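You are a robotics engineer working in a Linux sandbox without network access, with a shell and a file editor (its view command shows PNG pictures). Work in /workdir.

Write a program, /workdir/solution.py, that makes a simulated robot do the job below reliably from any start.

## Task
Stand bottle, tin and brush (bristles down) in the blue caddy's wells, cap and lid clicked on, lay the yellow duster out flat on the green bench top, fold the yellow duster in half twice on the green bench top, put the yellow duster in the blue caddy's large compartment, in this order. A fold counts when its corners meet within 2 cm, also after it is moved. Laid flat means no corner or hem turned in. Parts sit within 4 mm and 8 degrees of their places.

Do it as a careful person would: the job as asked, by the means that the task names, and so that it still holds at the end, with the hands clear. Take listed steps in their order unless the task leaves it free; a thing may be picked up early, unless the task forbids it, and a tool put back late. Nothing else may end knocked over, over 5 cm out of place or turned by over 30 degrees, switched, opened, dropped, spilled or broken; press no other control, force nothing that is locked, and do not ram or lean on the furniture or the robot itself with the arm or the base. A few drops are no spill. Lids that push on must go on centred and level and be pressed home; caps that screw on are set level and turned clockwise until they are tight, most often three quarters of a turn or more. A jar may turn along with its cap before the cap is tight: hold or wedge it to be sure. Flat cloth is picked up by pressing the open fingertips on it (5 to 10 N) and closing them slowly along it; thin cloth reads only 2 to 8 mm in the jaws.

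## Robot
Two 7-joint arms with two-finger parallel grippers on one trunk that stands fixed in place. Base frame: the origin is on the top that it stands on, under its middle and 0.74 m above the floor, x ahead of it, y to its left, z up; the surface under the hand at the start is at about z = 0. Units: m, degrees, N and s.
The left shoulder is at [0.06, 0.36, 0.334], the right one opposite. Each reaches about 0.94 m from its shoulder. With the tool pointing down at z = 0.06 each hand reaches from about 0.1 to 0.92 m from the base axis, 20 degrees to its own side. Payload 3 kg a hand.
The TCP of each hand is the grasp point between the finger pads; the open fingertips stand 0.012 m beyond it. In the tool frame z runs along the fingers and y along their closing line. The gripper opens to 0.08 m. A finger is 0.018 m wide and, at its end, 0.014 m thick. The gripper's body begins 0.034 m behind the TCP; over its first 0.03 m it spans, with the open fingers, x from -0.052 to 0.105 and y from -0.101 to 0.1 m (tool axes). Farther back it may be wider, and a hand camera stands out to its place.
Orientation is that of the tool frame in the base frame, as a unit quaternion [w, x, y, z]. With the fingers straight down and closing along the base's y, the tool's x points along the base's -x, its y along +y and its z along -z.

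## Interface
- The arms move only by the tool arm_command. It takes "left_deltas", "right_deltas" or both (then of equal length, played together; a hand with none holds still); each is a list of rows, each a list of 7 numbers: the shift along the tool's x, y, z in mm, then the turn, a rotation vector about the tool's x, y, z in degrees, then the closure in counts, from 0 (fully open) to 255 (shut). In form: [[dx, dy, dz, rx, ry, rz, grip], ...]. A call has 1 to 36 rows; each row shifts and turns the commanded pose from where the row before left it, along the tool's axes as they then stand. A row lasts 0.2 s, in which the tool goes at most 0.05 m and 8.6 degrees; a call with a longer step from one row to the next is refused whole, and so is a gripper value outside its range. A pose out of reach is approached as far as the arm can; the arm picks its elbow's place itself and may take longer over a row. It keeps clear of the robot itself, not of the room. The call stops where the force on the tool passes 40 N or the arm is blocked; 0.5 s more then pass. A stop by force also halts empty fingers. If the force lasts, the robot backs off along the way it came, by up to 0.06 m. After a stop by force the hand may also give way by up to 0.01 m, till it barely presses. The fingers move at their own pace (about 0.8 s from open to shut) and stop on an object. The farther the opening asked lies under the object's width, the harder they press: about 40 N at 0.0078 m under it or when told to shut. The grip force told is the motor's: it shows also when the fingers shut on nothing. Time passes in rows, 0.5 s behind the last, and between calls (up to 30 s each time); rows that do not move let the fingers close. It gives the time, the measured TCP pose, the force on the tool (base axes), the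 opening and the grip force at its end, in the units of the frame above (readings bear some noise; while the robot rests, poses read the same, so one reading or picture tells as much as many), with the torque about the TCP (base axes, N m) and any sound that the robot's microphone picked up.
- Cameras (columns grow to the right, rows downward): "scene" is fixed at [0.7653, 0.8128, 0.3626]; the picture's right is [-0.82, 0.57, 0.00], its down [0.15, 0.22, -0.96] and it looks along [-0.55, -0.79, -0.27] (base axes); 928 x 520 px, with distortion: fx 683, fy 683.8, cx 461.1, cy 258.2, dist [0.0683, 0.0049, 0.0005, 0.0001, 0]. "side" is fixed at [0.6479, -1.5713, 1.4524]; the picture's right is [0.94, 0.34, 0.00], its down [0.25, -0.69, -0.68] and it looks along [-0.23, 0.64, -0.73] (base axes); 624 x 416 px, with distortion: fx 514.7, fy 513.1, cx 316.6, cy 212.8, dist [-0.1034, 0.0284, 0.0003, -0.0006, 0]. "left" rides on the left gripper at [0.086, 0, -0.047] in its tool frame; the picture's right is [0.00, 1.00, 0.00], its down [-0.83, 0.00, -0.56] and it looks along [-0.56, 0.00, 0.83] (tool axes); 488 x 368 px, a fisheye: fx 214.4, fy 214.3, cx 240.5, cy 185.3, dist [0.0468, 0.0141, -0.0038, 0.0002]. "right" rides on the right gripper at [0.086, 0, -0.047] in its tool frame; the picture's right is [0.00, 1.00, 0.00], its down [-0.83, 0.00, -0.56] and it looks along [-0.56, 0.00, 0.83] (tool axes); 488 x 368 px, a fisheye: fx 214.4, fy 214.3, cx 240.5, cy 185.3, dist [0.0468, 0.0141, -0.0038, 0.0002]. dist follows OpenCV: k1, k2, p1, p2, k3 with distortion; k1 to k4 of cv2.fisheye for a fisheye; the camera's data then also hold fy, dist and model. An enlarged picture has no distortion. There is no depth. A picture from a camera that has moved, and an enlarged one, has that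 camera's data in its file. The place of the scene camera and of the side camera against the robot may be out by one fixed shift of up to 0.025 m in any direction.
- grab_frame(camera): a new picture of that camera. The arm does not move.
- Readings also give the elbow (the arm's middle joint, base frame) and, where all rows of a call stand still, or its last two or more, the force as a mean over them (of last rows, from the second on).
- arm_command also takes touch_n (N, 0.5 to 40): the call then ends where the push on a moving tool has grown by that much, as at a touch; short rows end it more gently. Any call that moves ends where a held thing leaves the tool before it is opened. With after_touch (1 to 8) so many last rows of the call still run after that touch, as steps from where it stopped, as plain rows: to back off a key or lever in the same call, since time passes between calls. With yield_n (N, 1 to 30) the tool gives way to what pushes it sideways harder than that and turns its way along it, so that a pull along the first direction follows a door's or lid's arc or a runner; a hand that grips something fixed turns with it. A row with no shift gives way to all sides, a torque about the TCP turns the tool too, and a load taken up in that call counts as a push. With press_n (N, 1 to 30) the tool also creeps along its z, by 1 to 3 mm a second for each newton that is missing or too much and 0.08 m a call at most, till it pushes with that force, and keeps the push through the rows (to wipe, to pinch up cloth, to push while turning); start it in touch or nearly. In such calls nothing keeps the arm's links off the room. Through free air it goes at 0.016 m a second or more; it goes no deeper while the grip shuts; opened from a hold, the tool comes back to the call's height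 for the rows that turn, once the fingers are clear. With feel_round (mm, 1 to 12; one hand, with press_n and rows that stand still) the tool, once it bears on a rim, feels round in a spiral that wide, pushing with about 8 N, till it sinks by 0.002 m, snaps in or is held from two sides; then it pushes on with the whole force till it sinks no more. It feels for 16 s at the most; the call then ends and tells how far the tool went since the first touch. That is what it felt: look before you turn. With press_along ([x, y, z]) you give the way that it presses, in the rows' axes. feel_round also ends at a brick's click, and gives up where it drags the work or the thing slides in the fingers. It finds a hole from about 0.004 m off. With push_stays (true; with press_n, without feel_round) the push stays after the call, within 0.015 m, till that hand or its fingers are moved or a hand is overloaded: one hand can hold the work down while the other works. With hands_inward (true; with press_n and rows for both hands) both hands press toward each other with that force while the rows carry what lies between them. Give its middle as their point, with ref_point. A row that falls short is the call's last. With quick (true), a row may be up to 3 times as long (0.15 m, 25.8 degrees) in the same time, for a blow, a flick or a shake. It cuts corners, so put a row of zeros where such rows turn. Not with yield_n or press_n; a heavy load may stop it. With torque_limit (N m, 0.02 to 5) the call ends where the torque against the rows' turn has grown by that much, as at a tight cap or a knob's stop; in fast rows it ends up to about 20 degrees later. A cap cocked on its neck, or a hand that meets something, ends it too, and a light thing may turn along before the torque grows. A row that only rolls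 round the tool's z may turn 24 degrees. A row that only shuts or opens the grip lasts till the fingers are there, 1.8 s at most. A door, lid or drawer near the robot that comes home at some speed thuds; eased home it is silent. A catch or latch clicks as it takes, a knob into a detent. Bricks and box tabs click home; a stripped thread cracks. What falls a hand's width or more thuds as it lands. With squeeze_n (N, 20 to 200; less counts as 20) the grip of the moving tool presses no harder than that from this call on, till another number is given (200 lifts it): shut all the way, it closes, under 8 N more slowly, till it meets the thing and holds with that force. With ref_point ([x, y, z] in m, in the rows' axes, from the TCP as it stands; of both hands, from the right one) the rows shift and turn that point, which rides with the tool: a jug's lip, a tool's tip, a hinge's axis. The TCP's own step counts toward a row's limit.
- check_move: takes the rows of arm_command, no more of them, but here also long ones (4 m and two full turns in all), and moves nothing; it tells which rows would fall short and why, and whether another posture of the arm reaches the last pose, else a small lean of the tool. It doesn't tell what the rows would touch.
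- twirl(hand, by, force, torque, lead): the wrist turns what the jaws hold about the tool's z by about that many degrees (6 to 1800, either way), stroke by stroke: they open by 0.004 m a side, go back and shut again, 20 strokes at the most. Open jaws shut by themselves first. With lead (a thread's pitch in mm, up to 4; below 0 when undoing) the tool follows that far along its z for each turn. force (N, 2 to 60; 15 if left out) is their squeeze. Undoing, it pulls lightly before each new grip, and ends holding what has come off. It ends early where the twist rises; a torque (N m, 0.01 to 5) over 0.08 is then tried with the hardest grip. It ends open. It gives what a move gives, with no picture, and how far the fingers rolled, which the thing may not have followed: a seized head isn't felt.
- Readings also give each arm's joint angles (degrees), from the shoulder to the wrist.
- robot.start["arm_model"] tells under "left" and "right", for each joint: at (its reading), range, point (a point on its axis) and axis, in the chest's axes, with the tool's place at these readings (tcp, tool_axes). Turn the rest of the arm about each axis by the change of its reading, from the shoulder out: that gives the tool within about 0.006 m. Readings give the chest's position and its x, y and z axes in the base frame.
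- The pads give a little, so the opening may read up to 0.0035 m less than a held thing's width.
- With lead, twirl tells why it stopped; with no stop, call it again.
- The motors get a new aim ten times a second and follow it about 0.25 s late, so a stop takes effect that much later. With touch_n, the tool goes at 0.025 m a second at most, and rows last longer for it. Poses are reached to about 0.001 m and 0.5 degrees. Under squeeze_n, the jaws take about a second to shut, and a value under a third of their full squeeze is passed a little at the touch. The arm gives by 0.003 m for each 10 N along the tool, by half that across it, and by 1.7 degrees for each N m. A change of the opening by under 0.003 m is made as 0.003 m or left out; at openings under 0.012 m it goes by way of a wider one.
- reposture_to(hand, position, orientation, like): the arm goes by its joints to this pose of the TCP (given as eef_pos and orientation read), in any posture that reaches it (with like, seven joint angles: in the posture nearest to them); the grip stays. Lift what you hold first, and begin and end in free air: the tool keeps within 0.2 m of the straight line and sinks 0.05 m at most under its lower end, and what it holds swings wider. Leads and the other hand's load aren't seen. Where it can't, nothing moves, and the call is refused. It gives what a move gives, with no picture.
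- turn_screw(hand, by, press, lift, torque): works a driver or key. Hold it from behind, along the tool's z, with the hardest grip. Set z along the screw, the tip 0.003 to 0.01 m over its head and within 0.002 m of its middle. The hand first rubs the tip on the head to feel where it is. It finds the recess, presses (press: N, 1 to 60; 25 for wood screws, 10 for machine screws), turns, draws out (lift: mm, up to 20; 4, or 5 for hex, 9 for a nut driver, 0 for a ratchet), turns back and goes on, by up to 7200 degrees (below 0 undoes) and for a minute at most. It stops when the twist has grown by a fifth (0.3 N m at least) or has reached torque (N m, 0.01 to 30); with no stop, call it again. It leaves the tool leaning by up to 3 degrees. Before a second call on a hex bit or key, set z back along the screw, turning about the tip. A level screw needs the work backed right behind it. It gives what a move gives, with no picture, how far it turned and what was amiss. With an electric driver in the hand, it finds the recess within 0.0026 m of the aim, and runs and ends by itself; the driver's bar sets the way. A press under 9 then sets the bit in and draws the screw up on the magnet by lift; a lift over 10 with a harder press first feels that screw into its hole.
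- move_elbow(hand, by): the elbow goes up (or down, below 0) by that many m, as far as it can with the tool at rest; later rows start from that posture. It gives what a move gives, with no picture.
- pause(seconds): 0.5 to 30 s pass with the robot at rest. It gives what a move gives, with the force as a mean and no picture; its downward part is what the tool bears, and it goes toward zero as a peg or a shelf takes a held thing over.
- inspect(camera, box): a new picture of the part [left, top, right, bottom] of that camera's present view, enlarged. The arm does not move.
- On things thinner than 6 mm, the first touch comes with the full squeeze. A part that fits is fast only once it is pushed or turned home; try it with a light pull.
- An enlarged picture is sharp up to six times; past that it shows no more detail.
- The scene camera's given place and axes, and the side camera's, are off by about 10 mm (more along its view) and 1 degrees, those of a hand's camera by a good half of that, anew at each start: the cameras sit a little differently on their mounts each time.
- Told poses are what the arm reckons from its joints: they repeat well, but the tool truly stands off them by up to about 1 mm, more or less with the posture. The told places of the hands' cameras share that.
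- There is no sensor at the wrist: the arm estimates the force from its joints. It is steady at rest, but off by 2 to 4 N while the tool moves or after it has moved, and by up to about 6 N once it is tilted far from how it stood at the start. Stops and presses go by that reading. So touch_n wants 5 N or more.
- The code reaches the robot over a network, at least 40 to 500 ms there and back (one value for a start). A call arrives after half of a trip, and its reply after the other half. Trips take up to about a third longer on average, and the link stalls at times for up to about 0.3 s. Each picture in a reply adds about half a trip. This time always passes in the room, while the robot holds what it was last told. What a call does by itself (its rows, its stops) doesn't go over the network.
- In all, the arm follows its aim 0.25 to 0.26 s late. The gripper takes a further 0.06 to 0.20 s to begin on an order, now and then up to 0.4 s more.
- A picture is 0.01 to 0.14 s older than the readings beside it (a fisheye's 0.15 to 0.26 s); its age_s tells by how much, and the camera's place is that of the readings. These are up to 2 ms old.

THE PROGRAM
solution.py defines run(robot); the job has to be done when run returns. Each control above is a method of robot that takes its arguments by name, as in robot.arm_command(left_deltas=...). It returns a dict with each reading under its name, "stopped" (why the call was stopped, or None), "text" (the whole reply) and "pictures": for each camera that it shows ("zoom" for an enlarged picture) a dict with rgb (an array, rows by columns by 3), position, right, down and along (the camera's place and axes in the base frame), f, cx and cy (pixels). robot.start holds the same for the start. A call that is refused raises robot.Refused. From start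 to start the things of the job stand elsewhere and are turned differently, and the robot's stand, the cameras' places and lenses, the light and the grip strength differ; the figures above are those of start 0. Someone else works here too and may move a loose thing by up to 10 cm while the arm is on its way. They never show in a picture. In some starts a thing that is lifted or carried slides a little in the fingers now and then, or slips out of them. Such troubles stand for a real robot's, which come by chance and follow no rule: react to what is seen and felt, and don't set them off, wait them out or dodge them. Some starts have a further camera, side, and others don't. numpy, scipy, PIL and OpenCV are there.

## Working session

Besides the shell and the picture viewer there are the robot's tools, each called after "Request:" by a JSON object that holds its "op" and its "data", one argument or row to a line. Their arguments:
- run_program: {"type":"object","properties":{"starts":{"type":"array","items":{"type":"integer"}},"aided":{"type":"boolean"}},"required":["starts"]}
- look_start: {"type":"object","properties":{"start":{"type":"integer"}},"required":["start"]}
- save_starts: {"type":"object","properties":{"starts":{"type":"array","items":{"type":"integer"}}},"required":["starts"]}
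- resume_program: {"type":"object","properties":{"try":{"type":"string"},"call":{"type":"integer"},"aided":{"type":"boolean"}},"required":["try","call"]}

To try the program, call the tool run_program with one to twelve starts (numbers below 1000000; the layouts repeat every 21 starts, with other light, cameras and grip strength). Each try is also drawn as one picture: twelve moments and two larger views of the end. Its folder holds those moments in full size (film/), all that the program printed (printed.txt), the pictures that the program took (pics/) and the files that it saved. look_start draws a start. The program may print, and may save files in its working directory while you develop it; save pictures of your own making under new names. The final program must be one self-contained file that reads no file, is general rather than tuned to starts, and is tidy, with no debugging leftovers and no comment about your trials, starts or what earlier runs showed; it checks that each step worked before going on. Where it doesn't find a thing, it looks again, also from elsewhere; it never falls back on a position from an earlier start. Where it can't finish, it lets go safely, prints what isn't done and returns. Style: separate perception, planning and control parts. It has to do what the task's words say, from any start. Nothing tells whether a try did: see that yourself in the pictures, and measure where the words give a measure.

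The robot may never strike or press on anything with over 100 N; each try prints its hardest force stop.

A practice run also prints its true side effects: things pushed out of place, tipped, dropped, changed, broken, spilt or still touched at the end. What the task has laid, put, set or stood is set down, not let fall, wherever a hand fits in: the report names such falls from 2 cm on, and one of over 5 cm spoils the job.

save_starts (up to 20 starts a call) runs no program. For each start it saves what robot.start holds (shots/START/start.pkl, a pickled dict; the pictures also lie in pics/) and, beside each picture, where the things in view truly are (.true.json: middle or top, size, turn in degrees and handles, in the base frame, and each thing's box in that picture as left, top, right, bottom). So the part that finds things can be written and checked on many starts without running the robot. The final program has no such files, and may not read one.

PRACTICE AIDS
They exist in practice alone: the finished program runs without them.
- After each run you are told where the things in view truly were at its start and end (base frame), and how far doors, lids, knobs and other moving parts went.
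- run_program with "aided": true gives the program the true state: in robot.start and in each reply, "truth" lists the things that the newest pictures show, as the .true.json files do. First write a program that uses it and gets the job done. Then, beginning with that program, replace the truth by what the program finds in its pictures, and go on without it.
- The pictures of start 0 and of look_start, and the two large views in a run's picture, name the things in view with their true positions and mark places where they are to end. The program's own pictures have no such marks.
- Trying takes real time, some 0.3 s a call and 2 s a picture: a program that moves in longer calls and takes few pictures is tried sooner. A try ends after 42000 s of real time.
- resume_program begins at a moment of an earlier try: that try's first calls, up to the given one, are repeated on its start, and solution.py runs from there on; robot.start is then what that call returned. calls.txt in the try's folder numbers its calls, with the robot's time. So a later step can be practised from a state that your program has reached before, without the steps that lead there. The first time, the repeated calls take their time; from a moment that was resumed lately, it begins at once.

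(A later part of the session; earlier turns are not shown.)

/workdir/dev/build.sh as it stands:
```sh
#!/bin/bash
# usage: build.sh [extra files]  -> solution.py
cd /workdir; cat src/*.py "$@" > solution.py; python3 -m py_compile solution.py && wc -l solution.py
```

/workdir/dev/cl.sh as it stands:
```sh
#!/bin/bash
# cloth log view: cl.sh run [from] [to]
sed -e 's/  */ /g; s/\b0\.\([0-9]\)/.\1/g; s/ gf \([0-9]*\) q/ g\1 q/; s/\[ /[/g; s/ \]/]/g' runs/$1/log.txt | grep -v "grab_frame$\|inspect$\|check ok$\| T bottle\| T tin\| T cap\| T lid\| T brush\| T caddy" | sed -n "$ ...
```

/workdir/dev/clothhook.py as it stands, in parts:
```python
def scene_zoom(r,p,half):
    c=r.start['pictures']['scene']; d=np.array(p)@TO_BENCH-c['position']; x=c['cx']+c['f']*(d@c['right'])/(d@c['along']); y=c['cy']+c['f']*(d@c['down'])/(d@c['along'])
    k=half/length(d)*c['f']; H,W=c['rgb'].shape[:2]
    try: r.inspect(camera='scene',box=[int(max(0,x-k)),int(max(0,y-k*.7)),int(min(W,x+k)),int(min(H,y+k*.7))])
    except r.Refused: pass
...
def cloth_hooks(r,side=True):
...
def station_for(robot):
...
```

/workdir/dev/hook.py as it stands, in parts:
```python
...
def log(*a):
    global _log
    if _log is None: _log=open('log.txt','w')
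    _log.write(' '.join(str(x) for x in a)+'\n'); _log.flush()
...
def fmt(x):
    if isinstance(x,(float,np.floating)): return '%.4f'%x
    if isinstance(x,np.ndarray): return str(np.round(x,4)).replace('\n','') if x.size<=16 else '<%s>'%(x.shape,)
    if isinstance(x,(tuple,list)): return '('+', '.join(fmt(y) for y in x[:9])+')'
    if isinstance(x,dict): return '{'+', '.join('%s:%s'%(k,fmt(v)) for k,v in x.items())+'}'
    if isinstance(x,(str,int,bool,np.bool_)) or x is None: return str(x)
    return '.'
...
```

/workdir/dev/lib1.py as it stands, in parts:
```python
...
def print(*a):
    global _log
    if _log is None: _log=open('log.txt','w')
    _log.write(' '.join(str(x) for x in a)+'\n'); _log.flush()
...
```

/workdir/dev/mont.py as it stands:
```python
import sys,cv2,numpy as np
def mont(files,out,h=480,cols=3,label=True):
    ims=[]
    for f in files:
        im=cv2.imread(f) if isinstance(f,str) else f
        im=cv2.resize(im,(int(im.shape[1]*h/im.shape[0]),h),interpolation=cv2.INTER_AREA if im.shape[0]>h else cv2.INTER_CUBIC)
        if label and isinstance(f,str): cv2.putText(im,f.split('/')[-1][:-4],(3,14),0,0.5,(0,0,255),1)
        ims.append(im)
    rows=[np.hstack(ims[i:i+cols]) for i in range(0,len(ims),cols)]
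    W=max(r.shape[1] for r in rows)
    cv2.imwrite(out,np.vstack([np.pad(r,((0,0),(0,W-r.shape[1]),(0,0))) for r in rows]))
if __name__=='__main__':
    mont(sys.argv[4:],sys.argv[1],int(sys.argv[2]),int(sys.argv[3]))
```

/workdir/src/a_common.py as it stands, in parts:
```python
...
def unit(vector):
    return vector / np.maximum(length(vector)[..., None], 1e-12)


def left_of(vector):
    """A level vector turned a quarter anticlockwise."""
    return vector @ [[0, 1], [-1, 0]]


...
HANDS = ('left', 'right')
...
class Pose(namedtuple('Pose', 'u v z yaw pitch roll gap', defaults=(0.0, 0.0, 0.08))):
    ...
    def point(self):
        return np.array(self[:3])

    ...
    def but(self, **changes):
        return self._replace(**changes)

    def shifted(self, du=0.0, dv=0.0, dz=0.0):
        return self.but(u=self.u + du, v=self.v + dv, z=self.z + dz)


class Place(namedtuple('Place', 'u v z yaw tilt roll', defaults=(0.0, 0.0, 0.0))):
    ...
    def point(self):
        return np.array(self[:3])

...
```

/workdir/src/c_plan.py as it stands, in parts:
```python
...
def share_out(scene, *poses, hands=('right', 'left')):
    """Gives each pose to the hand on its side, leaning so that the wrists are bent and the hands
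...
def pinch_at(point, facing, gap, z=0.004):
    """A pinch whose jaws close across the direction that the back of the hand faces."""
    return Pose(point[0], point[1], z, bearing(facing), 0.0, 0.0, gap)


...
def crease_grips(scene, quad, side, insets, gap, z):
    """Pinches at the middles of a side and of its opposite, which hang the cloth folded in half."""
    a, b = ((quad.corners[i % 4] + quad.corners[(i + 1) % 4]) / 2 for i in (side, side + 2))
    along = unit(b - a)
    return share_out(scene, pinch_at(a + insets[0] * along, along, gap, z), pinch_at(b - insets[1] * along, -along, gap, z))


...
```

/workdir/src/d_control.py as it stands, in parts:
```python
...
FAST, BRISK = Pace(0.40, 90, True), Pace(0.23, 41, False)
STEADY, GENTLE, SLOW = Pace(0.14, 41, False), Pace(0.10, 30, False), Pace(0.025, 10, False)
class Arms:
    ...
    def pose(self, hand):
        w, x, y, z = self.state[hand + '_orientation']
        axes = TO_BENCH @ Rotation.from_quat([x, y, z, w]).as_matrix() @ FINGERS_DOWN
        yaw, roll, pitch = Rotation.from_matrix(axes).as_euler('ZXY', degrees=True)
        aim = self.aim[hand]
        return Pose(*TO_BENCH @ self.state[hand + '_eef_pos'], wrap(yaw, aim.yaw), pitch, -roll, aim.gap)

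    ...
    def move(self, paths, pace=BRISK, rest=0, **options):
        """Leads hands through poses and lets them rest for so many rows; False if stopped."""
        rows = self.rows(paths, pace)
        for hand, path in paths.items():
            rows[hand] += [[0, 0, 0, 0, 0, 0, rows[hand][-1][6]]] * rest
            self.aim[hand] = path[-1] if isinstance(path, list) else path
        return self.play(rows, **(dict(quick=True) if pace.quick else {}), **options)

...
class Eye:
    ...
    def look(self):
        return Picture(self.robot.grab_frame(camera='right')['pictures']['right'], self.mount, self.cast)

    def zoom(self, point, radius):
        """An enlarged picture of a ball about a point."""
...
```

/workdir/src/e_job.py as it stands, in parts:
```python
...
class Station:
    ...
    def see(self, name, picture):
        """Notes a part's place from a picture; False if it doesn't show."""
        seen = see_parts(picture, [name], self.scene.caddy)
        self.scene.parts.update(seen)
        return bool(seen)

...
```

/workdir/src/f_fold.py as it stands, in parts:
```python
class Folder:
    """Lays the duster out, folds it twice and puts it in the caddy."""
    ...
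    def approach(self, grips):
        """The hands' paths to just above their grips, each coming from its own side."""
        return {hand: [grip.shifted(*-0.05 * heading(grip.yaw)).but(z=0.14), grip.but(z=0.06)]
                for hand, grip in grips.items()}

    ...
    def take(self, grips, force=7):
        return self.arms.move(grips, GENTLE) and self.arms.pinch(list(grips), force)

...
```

```bash
cd /workdir && cat > dev/see.sh <<'E'
#!/bin/bash
# see.sh RUN [h cols]: log + montage of zooms
cd /workdir; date; bash dev/cl.sh $1 | sed -e 's/ F \[[^]]*\]//; s/ w[0-9]* / /' | grep -v "^>>\|^<<\| = " | cut -c1-140; python3 dev/mont.py my/m1.png ${2:-400} ${3:-3} $(ls runs/$1/pics/*zoom.png)
E
bash dev/see.sh 032_start8
```

```text
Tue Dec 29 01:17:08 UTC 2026
 T duster [[.477, .436, .001], [.471, .144, .001], [.177, .146, .001], [.181, .44, .001]] open .99 .009
 #1 t107.3 l [.1007 .5399 .2201] [-35.2 .1 -.1] gap .0801 g0 q [-13 -17 21 154 9 42 -80]
 #1 t107.3 r [.2762 .3082 .326] [132.2 20. -.2] gap .0801 g0 q [52 6 -1 111 -11 81 -32]
 PAIRS 01:292/292 02:418/418 03:296/296 12:294/294 13:414/414 23:294/294 open .99
 QUAD [[.179, .148], [.47, .147], [.475, .436], [.181, .436]] sides [292. 290. 294. 289.] dent 4 skew 4
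 #5 t113.0 l [.1991 .2925 .0591] [0. 5.1 -.1] gap .04 g0 q [0 20 40 148 -33 25 24]
 #5 t113.0 r [.4524 .292 .0607] [179.9 .1 -.1] gap .04 g0 q [29 25 -1 131 0 24 -107]
 #7 t115.6 l [.2014 .2918 .0171] [0. 5.2 -.1] gap .04 g0 q [8 27 30 145 -42 22 31]
 #7 t115.6 r [.4518 .291 .0161] [179.9 .1 -.1] gap .04 g0 q [28 32 0 130 0 19 -107]
 #8 t123.4 l [.2012 .2916 .0146] [0. 4.8 0.] gap .0129 g0 q [8 28 29 145 -43 21 32]
 #8 t123.4 r [.4525 .2921 .0141] [180. .3 .2] gap .0129 g0 q [28 32 0 129 0 18 -106]
 T duster [[.479, .426, .001], [.473, .158, .001], [.177, .158, .001], [.181, .426, .001]] open .9 .016
 #9 t124.7 l [.2005 .2918 .0144] [0. 4.8 0.] gap .0025 g28 q [8 28 29 145 -43 21 32]
 #9 t124.7 r [.4521 .292 .0142] [180. .2 .3] gap .0025 g28 q [28 32 0 129 0 18 -107]
 T duster [[.478, .421, .001], [.473, .163, .001], [.176, .163, .001], [.181, .421, .001]] open .87 .018
 #10 t128.7 l [.1931 .1952 .1741] [-.2 5.3 25.] gap .0025 g28 q [-3 -6 55 149 44 46 -28]
 #10 t128.7 r [.4478 .1951 .1734] [-179.9 -.1 -25.1] gap .0025 g28 q [27 8 1 132 -8 65 -103]
 T duster [[.471, .187, .028], [.467, .182, .035], [.17, .177, .035], [.175, .176, .033]] open .11 .175
 T duster [[.471, .19, .028], [.467, .185, .035], [.17, .182, .035], [.174, .18, .032]] open .11 .175
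 #12 t133.5 l [.1922 .3852 .0266] [-.1 4.5 25.1] gap .0025 g28 q [-9 27 33 143 14 29 -37]
 #12 t133.5 r [.4472 .3846 .0261] [179.9 .3 -25.1] gap .0025 g28 q [32 50 1 86 -7 68 -99]
 T duster [[.47, .254, .003], [.467, .247, .001], [.17, .248, .005], [.173, .252, .004]] open .48 .027
 T duster [[.47, .254, .003], [.467, .247, .001], [.17, .248, .005], [.173, .252, .004]] open .48 .028
 #14 t136.7 l [.1962 .4036 .0677] [-.1 4.5 25.1] gap .0344 g0 q [-12 21 35 142 16 36 -38]
 #14 t136.7 r [.4463 .4039 .067] [179.9 .4 -25.] gap .0344 g0 q [32 49 2 81 -7 74 -99]
 T duster [[.47, .254, .003], [.467, .247, .001], [.17, .248, .005], [.173, .252, .004]] open .5 .015
 #15 t139.7 l [.0998 .5397 .2199] [-34.9 .3 .1] gap .0798 g0 q [-20 -18 28 154 12 42 -82]
 #15 t139.7 r [.277 .3584 .3267] [132.5 20. -.1] gap .0801 g0 q [49 14 2 99 -12 84 -33]
 PAIRS 01:7/8 02:300/300 03:297/297 12:296/296 13:293/294 23:5/5 open .5
 QUAD [[.17, .25], [.465, .25], [.472, .391], [.17, .395]] sides [294. 141. 302. 146.] dent 4 skew 5
 #19 t145.2 l [.3217 .3722 .0614] [-91.4 -9.9 -.3] gap .0697 g0 q [1 32 32 127 -15 29 -94]
 #19 t145.2 r [.3183 .2664 .0597] [88.6 .1 .1] gap .07 g0 q [46 20 -3 140 3 19 -4]
 #21 t147.7 l [.3202 .3722 .0184] [-91.5 -10. -.3] gap .0697 g0 q [4 38 28 126 -18 24 -92]
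 T duster [[.47, .254, .003], [.467, .247, .001], [.17, .248, .006], [.173, .252, .004]] open .5 .015
 #22 t152.8 l [.3225 .3717 .0154] [-91.5 -9.8 -.2] gap .0143 g0 q [4 38 28 125 -18 24 -92]
 T duster [[.465, .279, .003], [.461, .272, .001], [.177, .276, .006], [.181, .279, .005]] open .44 .031
 #23 t154.5 l [.3224 .3719 .0155] [-91.5 -10.2 -.1] gap .0039 g28 q [4 38 28 125 -18 25 -92]
 T duster [[.46, .282, .003], [.457, .275, .001], [.181, .28, .007], [.185, .282, .006]] open .42 .032
 #24 t155.8 l [.3203 .3709 .032] [-91.4 -10.4 .1] gap .0039 g28 q [2 36 30 126 -17 26 -93]
 T duster [[.456, .282, .003], [.453, .275, .001], [.182, .278, .007], [.185, .28, .005]] open .42 .048
 #25 t157.5 r [.3178 .2673 .0174] [88.2 .3 0.] gap .07 g0 q [46 27 -2 138 4 14 -4]
 T duster [[.456, .282, .003], [.453, .276, .001], [.182, .278, .006], [.185, .28, .005]] open .42 .048
 #26 t161.5 r [.3183 .2683 .0151] [88.3 -.1 -.2] gap .0151 g0 q [45 28 -2 138 4 14 -4]
 T duster [[.426, .261, .002], [.418, .255, .001], [.21, .26, .008], [.214, .262, .006]] open .36 .048
 #27 t163.3 r [.318 .2685 .0153] [88.3 -.1 .1] gap .005 g28 q [45 28 -2 138 4 14 -4]
 T duster [[.428, .261, .003], [.417, .256, .001], [.212, .256, .005], [.215, .259, .004]] open .36 .048
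 #28 t167.9 l [.2295 .3415 .1698] [-89.8 -9.9 37.7] gap .0036 g28 q [-27 47 71 116 -28 90 -67]
 #28 t167.9 r [.2309 .2362 .1666] [89.6 .4 -38.] gap .005 g28 q [40 4 3 142 53 50 -44]
 T duster [[.216, .231, .035], [.221, .22, .054], [.197, .214, .06], [.194, .225, .055]] open .09 .184
 T duster [[.219, .231, .035], [.223, .22, .054], [.195, .214, .06], [.193, .226, .055]] open .09 .183
 #30 t173.1 l [.3235 .3425 .071] [-90.2 -10.4 38.] gap .0036 g28 q [-17 96 87 88 -67 114 -54]
 #30 t173.1 r [.3371 .2379 .0634] [90.1 -.2 -38.] gap .005 g28 q [32 22 -2 135 54 49 -60]
 * left hand out of reach, approached as far as the a : row 10 (row 10: the arm would meet the other arm; short by .016 m and .0 degrees)
 T duster [[.238, .228, .001], [.269, .217, .006], [.243, .211, .002], [.244, .216, .003]] open .2 .084
 #32 t175.3 l [.3193 .3123 .0523] [-90.5 -10.8 38.] gap .0036 g28 q [-15 99 87 90 -69 113 -51]
 #32 t175.3 r [.3293 .2027 .042] [90.4 -.5 -38.] gap .005 g28 q [31 22 0 140 58 45 -66]
 * left hand out of reach, approached as far as the a : row 2 (row 2: the arm would meet the other arm; short by .015 m and .0 degrees)
 T duster [[.223, .219, .001], [.25, .202, .001], [.221, .202, .004], [.225, .206, .004]] open .2 .065
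 #33 t178.5 l [.3454 .3242 .0872] [-90.5 -10.8 38.] gap .0336 g0 q [-11 87 81 84 -58 109 -57]
 #33 t178.5 r [.3579 .1993 .0763] [90.3 -.2 -38.4] gap .0342 g0 q [29 17 -4 141 52 50 -63]
 T duster [[.224, .22, .001], [.25, .202, .001], [.223, .203, .008], [.226, .207, .007]] open .27 .029
```

View /workdir/my/m1.png

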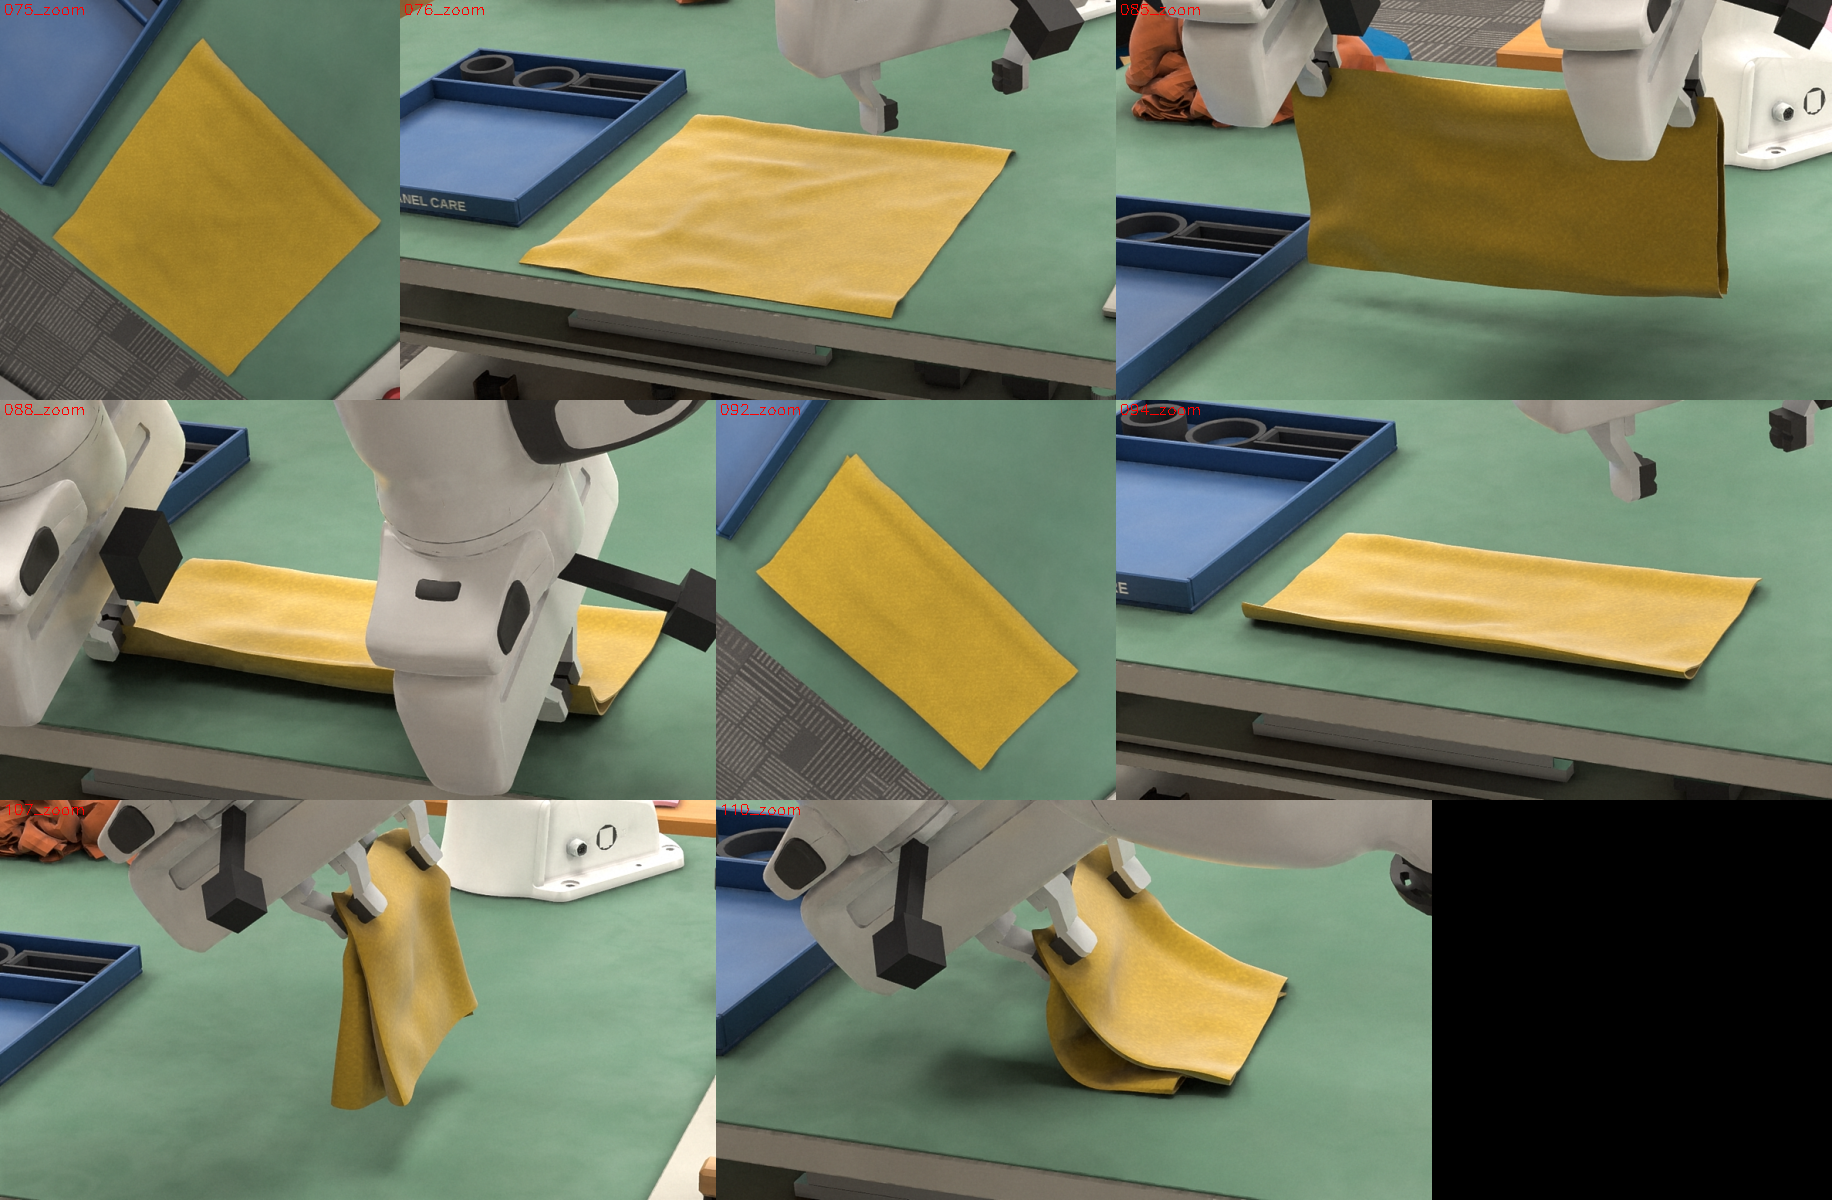

